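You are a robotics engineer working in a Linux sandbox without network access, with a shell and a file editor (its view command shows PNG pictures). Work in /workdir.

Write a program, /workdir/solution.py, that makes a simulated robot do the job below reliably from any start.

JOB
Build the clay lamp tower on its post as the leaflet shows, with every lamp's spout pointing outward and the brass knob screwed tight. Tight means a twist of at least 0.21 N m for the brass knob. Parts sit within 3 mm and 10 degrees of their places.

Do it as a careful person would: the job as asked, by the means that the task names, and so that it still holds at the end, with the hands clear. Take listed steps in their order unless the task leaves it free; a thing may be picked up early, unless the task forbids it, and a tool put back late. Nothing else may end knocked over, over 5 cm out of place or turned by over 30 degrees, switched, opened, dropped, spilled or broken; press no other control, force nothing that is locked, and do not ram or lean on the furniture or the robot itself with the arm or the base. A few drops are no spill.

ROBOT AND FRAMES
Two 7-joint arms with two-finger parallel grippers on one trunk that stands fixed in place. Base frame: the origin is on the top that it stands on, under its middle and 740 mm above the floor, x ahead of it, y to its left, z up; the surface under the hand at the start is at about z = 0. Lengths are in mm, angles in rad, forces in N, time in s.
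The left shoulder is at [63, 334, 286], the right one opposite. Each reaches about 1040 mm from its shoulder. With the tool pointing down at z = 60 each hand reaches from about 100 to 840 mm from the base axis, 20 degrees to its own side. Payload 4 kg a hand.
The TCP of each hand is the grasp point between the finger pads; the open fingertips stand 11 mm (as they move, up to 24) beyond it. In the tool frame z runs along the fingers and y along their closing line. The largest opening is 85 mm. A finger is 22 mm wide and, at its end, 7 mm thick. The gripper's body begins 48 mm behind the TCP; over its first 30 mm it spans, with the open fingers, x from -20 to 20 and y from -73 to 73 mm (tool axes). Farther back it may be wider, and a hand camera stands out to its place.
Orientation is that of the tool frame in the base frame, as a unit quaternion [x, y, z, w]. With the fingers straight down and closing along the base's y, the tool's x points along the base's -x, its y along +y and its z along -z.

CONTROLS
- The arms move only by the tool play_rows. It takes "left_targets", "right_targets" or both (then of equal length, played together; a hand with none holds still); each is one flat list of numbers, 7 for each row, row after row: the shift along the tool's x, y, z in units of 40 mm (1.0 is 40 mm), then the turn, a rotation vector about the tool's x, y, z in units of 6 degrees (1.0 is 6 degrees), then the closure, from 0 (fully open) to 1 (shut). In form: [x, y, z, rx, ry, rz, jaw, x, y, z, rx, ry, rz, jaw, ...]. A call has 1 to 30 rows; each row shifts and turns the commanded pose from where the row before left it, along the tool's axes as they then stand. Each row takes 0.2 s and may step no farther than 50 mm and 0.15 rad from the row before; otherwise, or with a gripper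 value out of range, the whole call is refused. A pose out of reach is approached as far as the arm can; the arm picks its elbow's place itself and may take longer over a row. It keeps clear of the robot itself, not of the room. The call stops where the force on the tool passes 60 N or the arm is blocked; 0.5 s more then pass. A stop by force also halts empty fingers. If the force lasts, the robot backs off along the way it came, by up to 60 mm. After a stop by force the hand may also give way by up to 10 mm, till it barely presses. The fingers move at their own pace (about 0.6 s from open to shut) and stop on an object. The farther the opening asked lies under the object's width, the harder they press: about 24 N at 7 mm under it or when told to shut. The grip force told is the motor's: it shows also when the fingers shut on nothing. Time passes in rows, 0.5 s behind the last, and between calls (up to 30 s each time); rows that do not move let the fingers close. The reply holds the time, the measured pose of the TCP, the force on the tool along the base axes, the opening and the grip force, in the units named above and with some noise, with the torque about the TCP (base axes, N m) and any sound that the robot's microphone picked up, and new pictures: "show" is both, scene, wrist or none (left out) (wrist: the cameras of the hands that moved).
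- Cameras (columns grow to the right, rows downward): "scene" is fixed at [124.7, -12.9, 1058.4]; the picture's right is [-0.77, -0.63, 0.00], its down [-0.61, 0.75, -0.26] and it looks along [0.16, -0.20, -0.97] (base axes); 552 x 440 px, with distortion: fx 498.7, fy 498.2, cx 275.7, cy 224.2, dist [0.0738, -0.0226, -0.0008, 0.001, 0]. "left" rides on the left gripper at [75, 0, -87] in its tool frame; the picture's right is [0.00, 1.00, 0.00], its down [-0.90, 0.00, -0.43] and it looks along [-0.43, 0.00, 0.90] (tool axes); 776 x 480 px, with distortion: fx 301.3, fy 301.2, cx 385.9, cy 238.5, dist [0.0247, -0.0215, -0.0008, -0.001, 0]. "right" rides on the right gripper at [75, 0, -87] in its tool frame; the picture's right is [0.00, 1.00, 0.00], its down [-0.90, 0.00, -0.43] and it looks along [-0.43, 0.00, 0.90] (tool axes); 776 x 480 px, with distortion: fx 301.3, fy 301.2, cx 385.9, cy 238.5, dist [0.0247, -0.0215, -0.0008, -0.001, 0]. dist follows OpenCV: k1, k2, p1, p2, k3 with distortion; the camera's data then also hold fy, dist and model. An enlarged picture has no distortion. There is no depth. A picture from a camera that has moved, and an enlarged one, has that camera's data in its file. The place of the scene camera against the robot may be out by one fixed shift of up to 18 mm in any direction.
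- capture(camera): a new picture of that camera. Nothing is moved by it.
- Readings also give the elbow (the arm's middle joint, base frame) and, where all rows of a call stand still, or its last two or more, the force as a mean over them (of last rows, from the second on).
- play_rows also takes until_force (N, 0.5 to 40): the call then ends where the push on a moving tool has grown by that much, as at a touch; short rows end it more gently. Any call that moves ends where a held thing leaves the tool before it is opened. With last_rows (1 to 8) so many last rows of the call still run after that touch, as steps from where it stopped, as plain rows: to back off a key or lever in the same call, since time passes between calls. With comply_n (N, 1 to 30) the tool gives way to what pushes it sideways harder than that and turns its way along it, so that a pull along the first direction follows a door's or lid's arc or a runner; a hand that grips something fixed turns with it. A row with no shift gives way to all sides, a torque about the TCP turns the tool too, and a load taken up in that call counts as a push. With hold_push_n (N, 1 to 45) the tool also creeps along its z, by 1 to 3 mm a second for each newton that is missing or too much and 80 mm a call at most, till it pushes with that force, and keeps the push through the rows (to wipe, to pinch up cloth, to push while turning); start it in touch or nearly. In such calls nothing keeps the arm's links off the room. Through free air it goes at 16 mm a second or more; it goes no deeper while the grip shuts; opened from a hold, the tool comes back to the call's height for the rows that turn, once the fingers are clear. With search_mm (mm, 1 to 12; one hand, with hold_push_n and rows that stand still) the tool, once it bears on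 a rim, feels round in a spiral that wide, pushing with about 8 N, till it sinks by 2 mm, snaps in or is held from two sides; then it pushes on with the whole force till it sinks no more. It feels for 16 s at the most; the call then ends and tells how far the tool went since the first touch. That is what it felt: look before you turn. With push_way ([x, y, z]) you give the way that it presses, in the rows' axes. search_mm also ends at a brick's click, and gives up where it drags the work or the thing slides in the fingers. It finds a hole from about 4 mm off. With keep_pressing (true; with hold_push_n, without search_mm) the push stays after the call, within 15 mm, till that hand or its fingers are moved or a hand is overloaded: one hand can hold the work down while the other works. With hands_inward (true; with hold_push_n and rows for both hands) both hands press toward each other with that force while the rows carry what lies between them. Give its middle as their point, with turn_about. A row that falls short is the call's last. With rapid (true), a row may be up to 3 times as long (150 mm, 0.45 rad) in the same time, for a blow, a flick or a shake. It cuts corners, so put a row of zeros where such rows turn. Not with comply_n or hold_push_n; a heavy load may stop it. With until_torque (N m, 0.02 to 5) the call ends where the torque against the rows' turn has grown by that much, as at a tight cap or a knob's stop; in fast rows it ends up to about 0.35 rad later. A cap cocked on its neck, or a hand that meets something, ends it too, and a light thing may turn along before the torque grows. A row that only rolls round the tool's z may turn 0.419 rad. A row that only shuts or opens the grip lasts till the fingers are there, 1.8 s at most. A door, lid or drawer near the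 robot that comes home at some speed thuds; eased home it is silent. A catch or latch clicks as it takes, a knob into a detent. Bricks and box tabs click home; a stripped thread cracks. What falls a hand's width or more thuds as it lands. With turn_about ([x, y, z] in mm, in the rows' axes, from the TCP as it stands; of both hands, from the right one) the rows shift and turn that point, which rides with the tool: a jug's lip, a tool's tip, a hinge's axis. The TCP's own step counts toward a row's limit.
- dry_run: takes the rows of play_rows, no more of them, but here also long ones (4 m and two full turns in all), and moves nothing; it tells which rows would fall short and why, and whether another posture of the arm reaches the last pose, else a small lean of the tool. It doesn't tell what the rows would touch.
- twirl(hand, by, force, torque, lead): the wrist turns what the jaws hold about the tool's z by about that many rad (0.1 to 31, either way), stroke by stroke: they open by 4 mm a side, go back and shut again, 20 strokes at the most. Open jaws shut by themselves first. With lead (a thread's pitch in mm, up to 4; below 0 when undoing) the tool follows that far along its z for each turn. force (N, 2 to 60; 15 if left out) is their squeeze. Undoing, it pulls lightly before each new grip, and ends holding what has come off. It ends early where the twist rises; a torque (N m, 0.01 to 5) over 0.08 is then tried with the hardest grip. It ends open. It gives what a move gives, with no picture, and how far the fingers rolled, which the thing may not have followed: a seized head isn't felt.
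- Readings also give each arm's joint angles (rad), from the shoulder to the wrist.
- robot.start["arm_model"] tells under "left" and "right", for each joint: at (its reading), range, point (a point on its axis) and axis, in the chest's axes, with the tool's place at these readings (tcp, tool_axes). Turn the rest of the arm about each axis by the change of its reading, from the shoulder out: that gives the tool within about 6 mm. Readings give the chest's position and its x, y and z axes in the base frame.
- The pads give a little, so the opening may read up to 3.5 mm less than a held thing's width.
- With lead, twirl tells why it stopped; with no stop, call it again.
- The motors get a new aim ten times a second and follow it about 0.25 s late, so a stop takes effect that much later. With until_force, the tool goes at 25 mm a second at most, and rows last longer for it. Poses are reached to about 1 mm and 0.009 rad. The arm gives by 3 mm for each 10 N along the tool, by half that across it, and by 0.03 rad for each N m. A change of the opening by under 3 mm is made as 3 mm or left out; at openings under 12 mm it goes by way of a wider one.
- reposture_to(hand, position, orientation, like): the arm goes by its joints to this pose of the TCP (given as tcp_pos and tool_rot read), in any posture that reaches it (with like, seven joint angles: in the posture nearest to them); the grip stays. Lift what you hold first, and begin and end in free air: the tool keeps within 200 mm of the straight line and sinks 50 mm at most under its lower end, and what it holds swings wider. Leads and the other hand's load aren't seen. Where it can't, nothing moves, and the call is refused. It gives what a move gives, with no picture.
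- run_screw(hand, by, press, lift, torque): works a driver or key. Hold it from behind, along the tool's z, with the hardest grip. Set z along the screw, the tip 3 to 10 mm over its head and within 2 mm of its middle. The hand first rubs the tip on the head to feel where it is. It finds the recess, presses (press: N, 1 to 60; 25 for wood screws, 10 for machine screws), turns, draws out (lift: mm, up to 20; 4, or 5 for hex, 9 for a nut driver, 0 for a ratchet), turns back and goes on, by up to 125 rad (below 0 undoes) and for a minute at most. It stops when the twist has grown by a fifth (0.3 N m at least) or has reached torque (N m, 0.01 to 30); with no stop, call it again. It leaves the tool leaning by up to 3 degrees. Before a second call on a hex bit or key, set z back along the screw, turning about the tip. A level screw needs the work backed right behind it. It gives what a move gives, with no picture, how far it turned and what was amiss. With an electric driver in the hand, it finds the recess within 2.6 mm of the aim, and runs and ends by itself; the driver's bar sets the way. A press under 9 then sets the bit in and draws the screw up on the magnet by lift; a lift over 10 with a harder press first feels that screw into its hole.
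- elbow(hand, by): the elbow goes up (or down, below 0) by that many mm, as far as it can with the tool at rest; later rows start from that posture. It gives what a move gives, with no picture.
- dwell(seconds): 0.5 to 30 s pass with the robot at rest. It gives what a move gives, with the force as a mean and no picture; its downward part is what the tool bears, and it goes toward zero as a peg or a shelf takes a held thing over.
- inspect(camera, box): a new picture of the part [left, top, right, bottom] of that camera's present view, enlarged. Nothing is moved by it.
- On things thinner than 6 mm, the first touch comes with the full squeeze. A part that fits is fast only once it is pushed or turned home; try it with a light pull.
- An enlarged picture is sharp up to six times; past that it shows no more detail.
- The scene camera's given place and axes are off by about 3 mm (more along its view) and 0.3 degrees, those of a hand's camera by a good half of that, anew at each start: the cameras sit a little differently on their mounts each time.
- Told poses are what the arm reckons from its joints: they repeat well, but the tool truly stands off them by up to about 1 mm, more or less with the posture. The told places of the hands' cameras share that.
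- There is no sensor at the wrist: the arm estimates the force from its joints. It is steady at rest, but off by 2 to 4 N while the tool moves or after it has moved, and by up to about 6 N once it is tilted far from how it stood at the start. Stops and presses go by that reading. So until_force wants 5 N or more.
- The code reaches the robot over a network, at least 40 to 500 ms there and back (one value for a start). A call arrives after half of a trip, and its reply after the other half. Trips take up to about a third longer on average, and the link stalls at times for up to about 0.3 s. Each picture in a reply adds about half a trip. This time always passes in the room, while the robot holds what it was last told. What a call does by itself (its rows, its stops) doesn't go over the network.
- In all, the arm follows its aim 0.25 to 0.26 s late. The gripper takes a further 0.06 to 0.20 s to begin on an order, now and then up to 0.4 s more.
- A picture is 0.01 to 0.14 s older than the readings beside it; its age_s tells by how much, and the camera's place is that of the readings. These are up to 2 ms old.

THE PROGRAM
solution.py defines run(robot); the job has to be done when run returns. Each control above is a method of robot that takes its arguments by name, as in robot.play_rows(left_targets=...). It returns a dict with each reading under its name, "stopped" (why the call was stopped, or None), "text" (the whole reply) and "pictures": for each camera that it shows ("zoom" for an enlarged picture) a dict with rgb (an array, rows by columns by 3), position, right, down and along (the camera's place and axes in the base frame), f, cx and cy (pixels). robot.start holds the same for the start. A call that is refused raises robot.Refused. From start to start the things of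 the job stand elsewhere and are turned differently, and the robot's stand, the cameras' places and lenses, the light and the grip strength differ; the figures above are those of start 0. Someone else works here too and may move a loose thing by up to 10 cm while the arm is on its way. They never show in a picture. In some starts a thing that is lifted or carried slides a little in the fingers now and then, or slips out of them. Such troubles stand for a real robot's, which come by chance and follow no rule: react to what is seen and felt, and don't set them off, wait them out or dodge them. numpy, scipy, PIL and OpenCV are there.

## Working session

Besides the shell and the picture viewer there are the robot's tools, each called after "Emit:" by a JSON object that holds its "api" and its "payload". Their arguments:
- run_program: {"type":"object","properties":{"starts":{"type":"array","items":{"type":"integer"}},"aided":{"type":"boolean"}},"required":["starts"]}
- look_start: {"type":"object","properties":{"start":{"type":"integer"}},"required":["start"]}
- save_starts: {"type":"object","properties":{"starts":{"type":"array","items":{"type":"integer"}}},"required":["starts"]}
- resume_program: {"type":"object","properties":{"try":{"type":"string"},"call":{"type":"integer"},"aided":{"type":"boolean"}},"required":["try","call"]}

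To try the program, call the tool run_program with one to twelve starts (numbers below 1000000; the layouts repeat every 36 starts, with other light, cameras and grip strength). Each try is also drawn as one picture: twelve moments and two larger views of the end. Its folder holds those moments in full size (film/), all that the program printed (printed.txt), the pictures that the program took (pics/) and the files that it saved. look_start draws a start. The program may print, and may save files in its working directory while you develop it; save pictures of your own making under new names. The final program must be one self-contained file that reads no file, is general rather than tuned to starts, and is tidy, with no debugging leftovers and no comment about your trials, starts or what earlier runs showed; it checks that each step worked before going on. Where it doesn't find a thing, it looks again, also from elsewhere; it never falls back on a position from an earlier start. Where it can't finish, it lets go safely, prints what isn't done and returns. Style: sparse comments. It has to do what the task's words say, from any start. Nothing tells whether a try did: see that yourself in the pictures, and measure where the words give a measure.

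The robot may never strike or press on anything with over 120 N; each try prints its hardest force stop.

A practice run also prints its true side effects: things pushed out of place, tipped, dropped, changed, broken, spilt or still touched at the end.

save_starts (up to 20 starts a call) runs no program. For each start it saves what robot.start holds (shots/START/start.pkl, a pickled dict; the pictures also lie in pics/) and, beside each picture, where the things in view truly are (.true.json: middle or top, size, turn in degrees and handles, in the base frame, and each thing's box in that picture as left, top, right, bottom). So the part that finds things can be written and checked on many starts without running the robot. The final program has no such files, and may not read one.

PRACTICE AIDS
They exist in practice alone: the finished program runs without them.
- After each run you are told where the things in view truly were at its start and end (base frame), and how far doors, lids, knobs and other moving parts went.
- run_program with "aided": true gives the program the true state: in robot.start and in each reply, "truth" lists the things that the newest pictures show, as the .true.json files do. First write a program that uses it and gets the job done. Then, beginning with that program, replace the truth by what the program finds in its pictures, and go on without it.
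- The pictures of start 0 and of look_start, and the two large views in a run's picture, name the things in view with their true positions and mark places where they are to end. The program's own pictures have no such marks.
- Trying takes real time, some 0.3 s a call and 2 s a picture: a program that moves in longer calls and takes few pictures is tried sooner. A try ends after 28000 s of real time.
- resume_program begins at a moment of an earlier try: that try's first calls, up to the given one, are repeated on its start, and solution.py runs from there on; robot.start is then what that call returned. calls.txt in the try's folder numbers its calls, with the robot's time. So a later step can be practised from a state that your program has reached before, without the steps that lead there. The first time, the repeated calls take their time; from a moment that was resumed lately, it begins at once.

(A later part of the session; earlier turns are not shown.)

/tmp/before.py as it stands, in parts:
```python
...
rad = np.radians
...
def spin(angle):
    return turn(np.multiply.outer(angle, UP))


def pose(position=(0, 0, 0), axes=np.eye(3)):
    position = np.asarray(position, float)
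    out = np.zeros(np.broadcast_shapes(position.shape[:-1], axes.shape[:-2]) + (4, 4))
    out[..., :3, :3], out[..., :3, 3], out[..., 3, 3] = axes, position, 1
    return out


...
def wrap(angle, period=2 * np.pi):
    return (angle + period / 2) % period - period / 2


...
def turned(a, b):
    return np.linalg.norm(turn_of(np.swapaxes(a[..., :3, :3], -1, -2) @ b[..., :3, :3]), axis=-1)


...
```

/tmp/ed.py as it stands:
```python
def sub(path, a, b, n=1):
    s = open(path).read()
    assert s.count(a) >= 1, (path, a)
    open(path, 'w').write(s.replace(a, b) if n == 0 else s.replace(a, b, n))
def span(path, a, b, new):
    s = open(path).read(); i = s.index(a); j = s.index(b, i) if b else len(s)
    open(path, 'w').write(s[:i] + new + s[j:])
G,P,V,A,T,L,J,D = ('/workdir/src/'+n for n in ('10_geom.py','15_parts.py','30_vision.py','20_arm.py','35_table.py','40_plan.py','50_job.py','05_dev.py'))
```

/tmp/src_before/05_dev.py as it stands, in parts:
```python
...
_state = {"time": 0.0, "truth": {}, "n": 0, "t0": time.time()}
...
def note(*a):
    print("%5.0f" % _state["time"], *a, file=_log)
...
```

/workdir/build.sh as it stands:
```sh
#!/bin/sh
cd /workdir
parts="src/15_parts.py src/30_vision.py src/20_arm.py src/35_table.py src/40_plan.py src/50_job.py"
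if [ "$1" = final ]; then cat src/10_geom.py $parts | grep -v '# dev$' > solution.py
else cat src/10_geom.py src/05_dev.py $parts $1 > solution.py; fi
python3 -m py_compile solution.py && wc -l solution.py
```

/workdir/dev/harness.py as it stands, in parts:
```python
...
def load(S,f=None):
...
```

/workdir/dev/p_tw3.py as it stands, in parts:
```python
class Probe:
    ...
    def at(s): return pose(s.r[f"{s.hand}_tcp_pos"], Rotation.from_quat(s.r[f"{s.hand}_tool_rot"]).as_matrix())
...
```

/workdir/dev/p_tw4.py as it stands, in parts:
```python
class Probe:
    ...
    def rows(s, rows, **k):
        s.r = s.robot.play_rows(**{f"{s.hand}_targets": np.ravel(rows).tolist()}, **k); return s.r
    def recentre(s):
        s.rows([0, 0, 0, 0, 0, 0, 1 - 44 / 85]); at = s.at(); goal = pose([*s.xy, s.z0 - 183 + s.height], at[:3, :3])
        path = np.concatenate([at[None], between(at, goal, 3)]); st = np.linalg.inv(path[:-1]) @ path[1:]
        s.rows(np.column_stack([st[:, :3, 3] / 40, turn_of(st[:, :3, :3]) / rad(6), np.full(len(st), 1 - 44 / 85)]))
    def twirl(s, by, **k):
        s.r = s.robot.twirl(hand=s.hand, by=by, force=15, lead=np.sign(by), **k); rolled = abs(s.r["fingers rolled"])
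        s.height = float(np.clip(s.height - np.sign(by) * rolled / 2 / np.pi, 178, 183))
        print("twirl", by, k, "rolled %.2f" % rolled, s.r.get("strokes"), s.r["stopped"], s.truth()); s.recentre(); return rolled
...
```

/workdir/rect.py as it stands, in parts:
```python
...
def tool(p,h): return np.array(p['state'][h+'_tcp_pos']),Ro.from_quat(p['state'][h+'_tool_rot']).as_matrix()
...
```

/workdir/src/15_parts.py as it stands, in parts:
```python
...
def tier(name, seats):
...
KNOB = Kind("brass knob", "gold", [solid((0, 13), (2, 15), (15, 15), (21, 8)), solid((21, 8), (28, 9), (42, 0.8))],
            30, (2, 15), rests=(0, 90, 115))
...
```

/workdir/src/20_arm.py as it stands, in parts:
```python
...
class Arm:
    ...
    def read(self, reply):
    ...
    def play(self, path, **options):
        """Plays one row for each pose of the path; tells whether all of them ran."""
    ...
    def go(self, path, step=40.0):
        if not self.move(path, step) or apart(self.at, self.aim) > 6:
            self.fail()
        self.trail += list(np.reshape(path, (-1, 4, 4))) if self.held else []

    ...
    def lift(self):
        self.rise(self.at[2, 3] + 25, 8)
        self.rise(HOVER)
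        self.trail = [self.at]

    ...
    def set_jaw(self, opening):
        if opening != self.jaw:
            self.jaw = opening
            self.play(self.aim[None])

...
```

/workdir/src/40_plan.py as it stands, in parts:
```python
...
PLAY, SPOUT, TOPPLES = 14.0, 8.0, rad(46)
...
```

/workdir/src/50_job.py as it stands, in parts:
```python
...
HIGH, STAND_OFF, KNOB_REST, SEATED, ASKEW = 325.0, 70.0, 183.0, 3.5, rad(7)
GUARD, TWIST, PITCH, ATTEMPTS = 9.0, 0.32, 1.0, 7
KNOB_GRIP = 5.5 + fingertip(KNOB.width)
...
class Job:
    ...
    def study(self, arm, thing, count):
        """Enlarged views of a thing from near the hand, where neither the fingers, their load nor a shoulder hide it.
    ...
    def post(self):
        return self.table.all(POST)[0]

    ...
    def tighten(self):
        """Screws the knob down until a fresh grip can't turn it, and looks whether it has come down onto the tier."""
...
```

Emit:
{"api": "resume_program", "payload": {"try": "031_start157", "call": 708, "aided": true}}

```text
start 157: the program ran to its end; ended at 1692 s after 300 calls; force stops 0; side effects: none; picture: runs/036_start157/film.png
truly, at the start (base frame, mm): lamp tower foot middle [464.0, -238.0, 97.0], turned 86.0 degrees; short bead middle [492.0, -90.0, 26.0], turned -87.0 degrees; wide tier middle [430.0, 47.0, 28.0], turned -42.0 degrees; red oil lamp middle [294.0, -96.0, 25.0], turned -72.0 degrees; red oil lamp middle [285.0, -14.0, 25.0], turned -107.0 degrees; red oil lamp middle [239.0, 156.0, 16.0], turned -72.0 degrees; red oil lamp middle [384.0, -95.0, 25.0], turned -97.0 degrees; tall bead middle [524.0, -371.0, 35.0], turned -177.0 degrees; narrow tier middle [481.0, -507.0, 28.0], turned -3.0 degrees; yellow oil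 lamp middle [261.0, -389.0, 25.0], turned 114.0 degrees; yellow oil lamp middle [317.0, -464.0, 25.0], turned 2.0 degrees; yellow oil lamp middle [326.0, -533.0, 25.0], turned 98.0 degrees; yellow oil lamp middle [359.0, -369.0, 25.0], turned 5.0 degrees; brass knob middle [320.0, -626.0, 27.0], turned -73.0 degrees; narrow tier board middle [388.0, -490.0, 6.0], turned -90.0 degrees; leaflet middle [663.0, -191.0, 133.0], turned -89.0 degrees
truly, at the end (base frame, mm): lamp tower foot middle [464.0, -237.0, 97.0], turned 23.0 degrees; wide tier middle [464.0, -237.0, 84.0], turned -158.0 degrees; red oil lamp middle [538.0, -208.0, 81.0], turned 117.0 degrees; red oil lamp middle [494.0, -312.0, 81.0], turned 22.0 degrees; red oil lamp middle [434.0, -164.0, 81.0], turned -154.0 degrees; red oil lamp middle [390.0, -267.0, 81.0], turned -68.0 degrees; tall bead middle [464.0, -238.0, 123.0], turned 118.0 degrees; narrow tier middle [464.0, -237.0, 162.0], turned -68.0 degrees; yellow oil lamp middle [521.0, -261.0, 159.0], turned 67.0 degrees; yellow oil lamp middle [408.0, -214.0, 159.0], turned -111.0 degrees; yellow oil lamp middle [487.0, -182.0, 159.0], turned 156.0 degrees; yellow oil lamp middle [441.0, -294.0, 159.0], turned -22.0 degrees; brass knob middle [464.0, -237.0, 199.0], turned 148.0 degrees; leaflet middle [663.0, -191.0, 133.0], turned -89.0 degrees; wide tier board middle [387.0, 10.0, 6.0], turned -87.0 degrees; narrow tier board middle [388.0, -490.0, 6.0], turned -90.0 degrees
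twirl 31 {} rolled 16.23 6 None foot 86.0 [464.0, -238.0, 97.0] tier -3.0 knob 31.0 z [181.0, 223.0]
twirl 18.268 {} rolled 12.57 5 None foot 86.0 [464.0, -238.0, 97.0] tier -3.0 knob 32.0 z [179.0, 221.0]
twirl 5.702 {} rolled 5.71 3 None foot 86.0 [464.0, -238.0, 97.0] tier -3.0 knob 64.0 z [178.0, 220.0]
free torque 0.018 sd 0.089 turned [6. 6. 6. 6. 6. 6. 6. 6. 6. 6. 6. 6. 6. 6. 6.] stops 0.0 fz -0.0 foot 86.0 [464.0, -238.0, 97.0] tier -3.0 knob -25.0 z [178.0, 220.0] -2.019
free until 0.10 torque 0.037 sd 0.066 turned [ 9. 10. 10.] stops 0.3333333333333333 fz 0.7 foot 86.0 [464.0, -238.0, 97.0] tier -3.0 knob -54.0 z [178.0, 220.0] -0.955
free until 0.20 torque 0.070 sd 0.041 turned [10. 10. 10.] stops 0.0 fz 1.2 foot 86.0 [464.0, -238.0, 97.0] tier -3.0 knob -84.0 z [178.0, 220.0] -1.424
free until 0.30 torque 0.077 sd 0.029 turned [10. 10. 10.] stops 0.0 fz 0.2 foot 86.0 [464.0, -238.0, 97.0] tier -4.0 knob -113.0 z [178.0, 220.0] -1.878
to seat torque 0.349 sd 0.107 turned [6. 6. 6. 6. 6. 6. 6. 6. 6. 6. 6. 6. 7. 5. 6.] stops 0.0 fz -0.4 foot 60.0 [463.0, -238.0, 97.0] tier -30.0 knob -172.0 z [178.0, 220.0] -1.874
slip torque 0.348 sd 0.176 turned [6. 6. 6. 6. 6. 6. 6. 6. 6. 6. 6. 6. 6. 6. 6.] stops 0.0 fz -0.1 foot 23.0 [464.0, -236.0, 97.0] tier -68.0 knob 146.0 z [178.0, 220.0] -1.868
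slip until 0.15 [(0, True), (1, True), (1, True), (1, True)] foot 23.0 [464.0, -237.0, 97.0] tier -68.0 knob 147.0 z [178.0, 220.0]
slip until 0.2 [(1, True), (3, True), (2, True), (3, True)] foot 23.0 [464.0, -237.0, 97.0] tier -67.0 knob 149.0 z [178.0, 220.0]
slip until 0.25 [(5, True), (3, True), (3, True), (4, True)] foot 24.0 [464.0, -237.0, 97.0] tier -67.0 knob 149.0 z [178.0, 220.0]
slip until 0.3 [(3, True), (3, True), (5, True), (4, True)] foot 24.0 [464.0, -237.0, 97.0] tier -66.0 knob 150.0 z [178.0, 220.0]
slip until 0.35 [(3, True), (3, True), (4, True), (3, True)] foot 24.0 [464.0, -237.0, 97.0] tier -66.0 knob 150.0 z [178.0, 220.0]
slip until 0.4 [(4, True), (5, True), (4, True), (4, True)] foot 24.0 [464.0, -237.0, 97.0] tier -66.0 knob 151.0 z [178.0, 220.0]
slip until 0.5 [(7, True), (9, True), (8, True), (6, True)] foot 23.0 [464.0, -237.0, 97.0] tier -68.0 knob 148.0 z [178.0, 220.0]
```

```bash
cd /workdir && python3 - <<'E'
s=open('dev/probe_base.py').read()
open('dev/p_tw4.py','w').write(s+'''
def run(robot):
    p = Probe(robot)
    left = 36.9
    while left > 0.2: left -= p.twirl(min(left, 31))
    def rel():
        t = {x["name"]: x["yaw"] for x in robot.capture(camera=p.hand).get("truth") or []}
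        return round(np.degrees(wrap(rad(t["lamp tower foot"] - t["brass knob"] - 205)))), round(t["lamp tower foot"])
    def regrip(j=-0.3):
        p.recentre()
        back = p.r[f"{p.hand}_joint angles"][6] - j
        n = int(abs(back) / 0.14) + 1
        p.rows([[0, 0, 0, 0, 0, back / n / rad(6), 1 - 44 / 85]] * min(n, 30))
        p.recentre(); p.rows([0, 0, 0, 0, 0, 0, 1 - 22 / 85])
    step = lambda deg, n: [[0, 0, 0, 0, 0, deg / 6, 1 - 22 / 85]] * n
    def undo(to):
        for _ in range(4):
            e = rel()[0]
            if e < to + 6: break
            regrip(-1); p.rows(step(-(e - to) / 20, 20))
        p.recentre()
    for t in (0.15, 0.21, 0.3, 0.42):
        v = []
        for i in range(3):
            undo(-15); regrip(); r = p.rows(step(2, 30), until_torque=t); p.recentre(); v.append((rel(), bool(r["stopped"])))
        print("own", t, v)
    print(r["text"][-300:])
    for i in range(5):
        undo(-60); regrip(); p.recentre()
        p.r = robot.twirl(hand=p.hand, by=31, force=15, lead=1.0, torque=0.32); v = [rel()]
        for k in range(3):
            regrip(); r = p.rows(step(2, 10), until_torque=0.42); p.recentre(); v.append((rel(), bool(r["stopped"])))
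        print("twirl then own", v)
''')
E
./build.sh dev/p_tw4.py
```

```text
1895 solution.py
```

Emit:
{"api": "resume_program", "payload": {"try": "031_start157", "call": 708, "aided": true}}

```text
start 157: the program ran to its end; ended at 2156 s after 511 calls; force stops 0; side effects: none; picture: runs/037_start157/film.png
truly, at the start (base frame, mm): lamp tower foot middle [464.0, -238.0, 97.0], turned 86.0 degrees; short bead middle [492.0, -90.0, 26.0], turned -87.0 degrees; wide tier middle [430.0, 47.0, 28.0], turned -42.0 degrees; red oil lamp middle [294.0, -96.0, 25.0], turned -72.0 degrees; red oil lamp middle [285.0, -14.0, 25.0], turned -107.0 degrees; red oil lamp middle [239.0, 156.0, 16.0], turned -72.0 degrees; red oil lamp middle [384.0, -95.0, 25.0], turned -97.0 degrees; tall bead middle [524.0, -371.0, 35.0], turned -177.0 degrees; narrow tier middle [481.0, -507.0, 28.0], turned -3.0 degrees; yellow oil lamp middle [261.0, -389.0, 25.0], turned 114.0 degrees; yellow oil lamp middle [317.0, -464.0, 25.0], turned 2.0 degrees; yellow oil lamp middle [326.0, -533.0, 25.0], turned 98.0 degrees; yellow oil lamp middle [359.0, -369.0, 25.0], turned 5.0 degrees; brass knob middle [320.0, -626.0, 27.0], turned -73.0 degrees; narrow tier board middle [388.0, -490.0, 6.0], turned -90.0 degrees; leaflet middle [663.0, -191.0, 133.0], turned -89.0 degrees
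truly, at the end (base frame, mm): lamp tower foot middle [462.0, -235.0, 97.0], turned 101.0 degrees; wide tier middle [462.0, -235.0, 84.0], turned -80.0 degrees; red oil lamp middle [448.0, -156.0, 81.0], turned -165.0 degrees; red oil lamp middle [542.0, -221.0, 81.0], turned 100.0 degrees; red oil lamp middle [384.0, -249.0, 81.0], turned -76.0 degrees; red oil lamp middle [477.0, -313.0, 81.0], turned 11.0 degrees; tall bead middle [463.0, -235.0, 123.0], turned -163.0 degrees; narrow tier middle [462.0, -235.0, 162.0], turned 11.0 degrees; yellow oil lamp middle [497.0, -184.0, 159.0], turned 146.0 degrees; yellow oil lamp middle [429.0, -285.0, 159.0], turned -33.0 degrees; yellow oil lamp middle [413.0, -200.0, 159.0], turned -126.0 degrees; yellow oil lamp middle [513.0, -268.0, 159.0], turned 56.0 degrees; brass knob middle [462.0, -235.0, 199.0], turned -130.0 degrees; leaflet middle [663.0, -191.0, 133.0], turned -89.0 degrees; wide tier board middle [387.0, 10.0, 6.0], turned -87.0 degrees; narrow tier board middle [388.0, -490.0, 6.0], turned -90.0 degrees
twirl 31 {} rolled 16.23 6 None foot 86.0 [464.0, -238.0, 97.0] tier -3.0 knob 31.0 z [181.0, 223.0]
twirl 20.668 {} rolled 12.57 5 None foot 86.0 [464.0, -238.0, 97.0] tier -3.0 knob 32.0 z [179.0, 221.0]
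twirl 8.101999999999999 {} rolled 8.10 4 None foot 86.0 [464.0, -238.0, 97.0] tier -3.0 knob -73.0 z [178.0, 220.0]
own 0.15 [((-38, 86), True), ((-28, 86), True), ((-20, 86), True)]
own 0.21 [((8, 86), True), ((-5, 86), True), ((10, 86), True)]
own 0.3 [((13, 86), True), ((11, 86), True), ((19, 86), True)]
own 0.42 [((17, 86), True), ((20, 86), True), ((21, 86), True)]
: [195.9, -258.8, 678.1]
right joints allow a turn about the tool's z of: [2.793, -5.585]
chest position: [-0.1, 0.1, 286.0]
chest axes: [[1.0, 0.0, 0.0], [0.0, 1.0, 0.0], [0.0, 0.0, 1.0]]
stopped in row 29 (right hand): the torque grew by the amount asked; the commanded pose is now the measured one
twirl then own [(25, 85), ((24, 84), True), ((25, 84), True), ((25, 84), True)]
twirl then own [(21, 82), ((22, 81), True), ((22, 81), True), ((22, 81), True)]
twirl then own [(20, 81), ((21, 81), True), ((22, 81), True), ((24, 81), True)]
twirl then own [(24, 73), ((24, 73), True), ((24, 73), True), ((24, 73), True)]
twirl then own [(24, 105), ((24, 105), True), ((24, 101), False), ((26, 101), False)]
```

```bash
cd /workdir && sed -n 486,522p src/50_job.py && python3 - <<'E'
import pickle,numpy as np
s=pickle.load(open('/workdir/shots/0/start.pkl','rb'))
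for h in ('left','right'):
    m=s['arm_model'][h]; print(h, np.array(m['axis'])[6]@np.array(m['tool_axes'])[2], m['range'][6])
E
```

```text
            elif self.verify(plan.arm, thing):
                return
        raise Trouble(f"the {kind.name} would not go into its place")

    def twirl(self, arm, height, by, **options):
        """Turns the knob, at about that height; tells how far the fingers rolled and whether the twist stopped them."""
        arm.set_jaw(KNOB.width + PLAY)
        arm.go(pose([*self.post.pose[:2, 3], height + KNOB_GRIP], arm.at[:3, :3]), 4)
        reply = arm.read(self.robot.twirl(hand=arm.hand, by=by, force=15, lead=np.sign(by) * PITCH, **options))
        note("   twirl", reply["stopped"], arm.at[:3, 3] - self.post.pose[:3, 3], arm.opening, arm.force, reply.get("fingers rolled"))  # dev
        arm.aim, arm.jaw = arm.at, None
        return abs(reply["fingers rolled"]), "torque" in (reply["stopped"] or "")

    def tighten(self):
        """Screws the knob down until a fresh grip can't turn it, and looks whether it has come down onto the tier."""
        knob, home = self.table.all(KNOB)[0], self.stack - KNOB.height
        height, knob.pose[2, 3] = np.clip(knob.pose[2, 3], home, KNOB_REST), home
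        arm = self.close_in(knob, pose(UP * (height - home + KNOB_GRIP), tool_axes(AZIMUTHS)))
        if self.jammed:
            self.twirl(arm, KNOB_REST, -2 * np.pi)
        for _ in range(8):
            rolled, stopped = self.twirl(arm, height, 31, torque=TWIST)
            height, tight = max(height - PITCH * rolled / (2 * np.pi), home), stopped and rolled < 1
            if tight:
                break
        arm.set_jaw(KNOB.width + PLAY)
        arm.lift()
        views = self.study(arm, knob, 2)
        frame, misfit, _ = best_of(*fit(KNOB, knob.pose, self.table.sights(knob, views), UPRIGHT))
        check(self, "tight %s" % frame[:3, 3], Thing(KNOB, frame, knob.parts), misfit, _, views)  # dev
        self.jammed = tight and misfit < 1.2 and frame[2, 3] > home + 3.5
        if self.jammed or not tight:
            knob.pose[2, 3] = frame[2, 3]
            raise Trouble("the knob did not go down tight")

    def insist(self, step):
        """Does a step; after trouble it tidies up, looks at the whole table again and starts the step anew."""
left 1.00000013 [-3.05433, 3.05433]
right -1.00000461 [-3.05433, 3.05433]
```

```bash
cd /workdir && python3 - <<'E'
import sys; sys.path.insert(0,'/tmp')
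from ed import *
span(J,'    def twirl(self, arm, height, by, **options):','    def tighten(self):','''    def straddle(self, arm, height):
        """Centres the open fingers on the knob, which stands at about that height, with the wrist off its stops."""
        roll = -np.clip(arm.joints[6], -0.6, 0.6) * (arm.axes[6] @ arm.tool[:3, 2])
        arm.set_jaw(KNOB.width + PLAY)
        arm.go(pose([*self.post.pose[:2, 3], height + KNOB_GRIP], arm.at[:3, :3] @ spin(roll)), 4)

    def twirl(self, arm, height, by, **options):
        """Turns the knob; tells how far the fingers rolled and whether the twist stopped them."""
        self.straddle(arm, height)
        reply = arm.read(self.robot.twirl(hand=arm.hand, by=by, force=15, lead=np.sign(by) * PITCH, **options))
        note("   twirl", reply["stopped"], arm.at[:3, 3] - self.post.pose[:3, 3], arm.opening, arm.force, reply.get("fingers rolled"))  # dev
        arm.aim, arm.jaw = arm.at, None
        return abs(reply["fingers rolled"]), "torque" in (reply["stopped"] or "")

    def wring(self, arm, height):
        """Gives the knob a last slow turn, kept short as the foot may follow; tells whether the twist stopped it."""
        self.straddle(arm, height)
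        arm.set_jaw(KNOB.width - 8)
        before = arm.at  # dev
        ran = arm.play(arm.aim @ pose(axes=spin(rad(np.arange(2, 25, 2)))), until_torque=LAST_TWIST)
        note("   wring", ran, "%.1f" % np.degrees(turned(before, arm.at)), arm.opening, arm.joints[6])  # dev
        return not ran and arm.opening > KNOB.width - 5

''')
sub(J,'''        """Screws the knob down until a fresh grip can't turn it, and looks whether it has come down onto the tier."""''',
'''        """Screws the knob down until a fresh grip feels it tight, and looks whether it has come down onto the tier."""''')
sub(J,'''            height, tight = max(height - PITCH * rolled / (2 * np.pi), home), stopped and rolled < 1
''','''            height = max(height - PITCH * rolled / (2 * np.pi), home)
            tight = stopped and (self.wring(arm, height) or rolled < 1)
''')
sub(J,'GUARD, TWIST, PITCH, ATTEMPTS = 9.0, 0.32, 1.0, 7','GUARD, TWIST, LAST_TWIST, PITCH, ATTEMPTS = 9.0, 0.32, 0.42, 1.0, 7')
# dev: log the true knob angle against the foot
sub(J,'''        if self.jammed:
            self.twirl(arm, KNOB_REST, -2 * np.pi)
''','''        knob_angle(self, arm, "before")  # dev
        if self.jammed:
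            self.twirl(arm, KNOB_REST, -2 * np.pi)
''')
sub(J,'''            tight = stopped and (self.wring''','''            if stopped: knob_angle(self, arm, "twirled")  # dev
            tight = stopped and (self.wring''')
sub(J,'''        arm.set_jaw(KNOB.width + PLAY)
        arm.lift()
        views = self.study(arm, knob, 2)''','''        arm.set_jaw(KNOB.width + PLAY)
        knob_angle(self, arm, "after")  # dev
        arm.lift()
        views = self.study(arm, knob, 2)''')
s=open(D).read()
if 'def knob_angle' not in s:
    open(D,'w').write(s.rstrip('\n')+'''
def knob_angle(job, arm, tag):
    t = {x["name"]: x["yaw"] for x in job.robot.capture(camera=arm.hand).get("truth") or []}
    if "brass knob" in t and "lamp tower foot" in t:
        rel = t["lamp tower foot"] - t["brass knob"]
        if tag == "before": _state.setdefault("rel0", rel)
        note("   KNOB", tag, "excess %.0f" % np.degrees(wrap(rad(rel - _state.get("rel0", 0)))), "foot", t["lamp tower foot"])
    else: note("   KNOB", tag, list(t))
''')
E
./build.sh; cat dev/restore.py; grep -n "dump_state" src/*.py | cut -c1-160
```

```text
1860 solution.py


def restore(robot, d, state, layout):
    """Dev: a Job at a resumed moment of an earlier try."""
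    import glob, json
    reply = robot.dwell(seconds=0.5)
    class R:
        start = pickle.load(open(f"/workdir/shots/{layout}/start.pkl", "rb"))
    job = Job(R); job.robot = robot
    fs = sorted(glob.glob(d + "/pics/0[0-3]*_*.png"))
    for arm in job.arms:
        ps = []
        for f in [f for f in fs if arm.hand in os.path.basename(f)][:7]:
            p = json.load(open(f[:-3] + "json")); p["rgb"] = cv2.imread(f)[:, :, ::-1].copy(); ps.append(p)
        arm.robot = robot; arm.read(reply); arm.aim = arm.at
        arm.mount = np.linalg.inv(arm.at) @ frame_of(arm.picture()); arm.camera = Camera(ps, arm.mount)
    st = pickle.load(open(f"{d}/{state}", "rb")); t = job.table; kinds = {k.name: k for k in (FOOT, POST, *STEPS)}
    t.ground, t.level = (cv2.imdecode(st[k], -1).astype("f4") / 10 for k in ("ground", "level")); t.wall = st["wall"]
    for n, P, placed in st["things"]:
        th = Thing(kinds[n], P); th.placed = placed; t.things.append(th)
    job.centre = st["centre"]; job.arms[1].wall = t.wall; job.done = [t.things[i] for i in st["done"]]; job.stack = st["stack"]; job.post_heading = st["post_heading"]
    return job
src/05_dev.py:82:def dump_state(job, thing=None, name=None):
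src/05_dev.py:94:    job.take_over(None); dump_state(job, name="state.pkl"); note("rss", peak())
src/50_job.py:292:        dump_state(self, thing)  # dev
```

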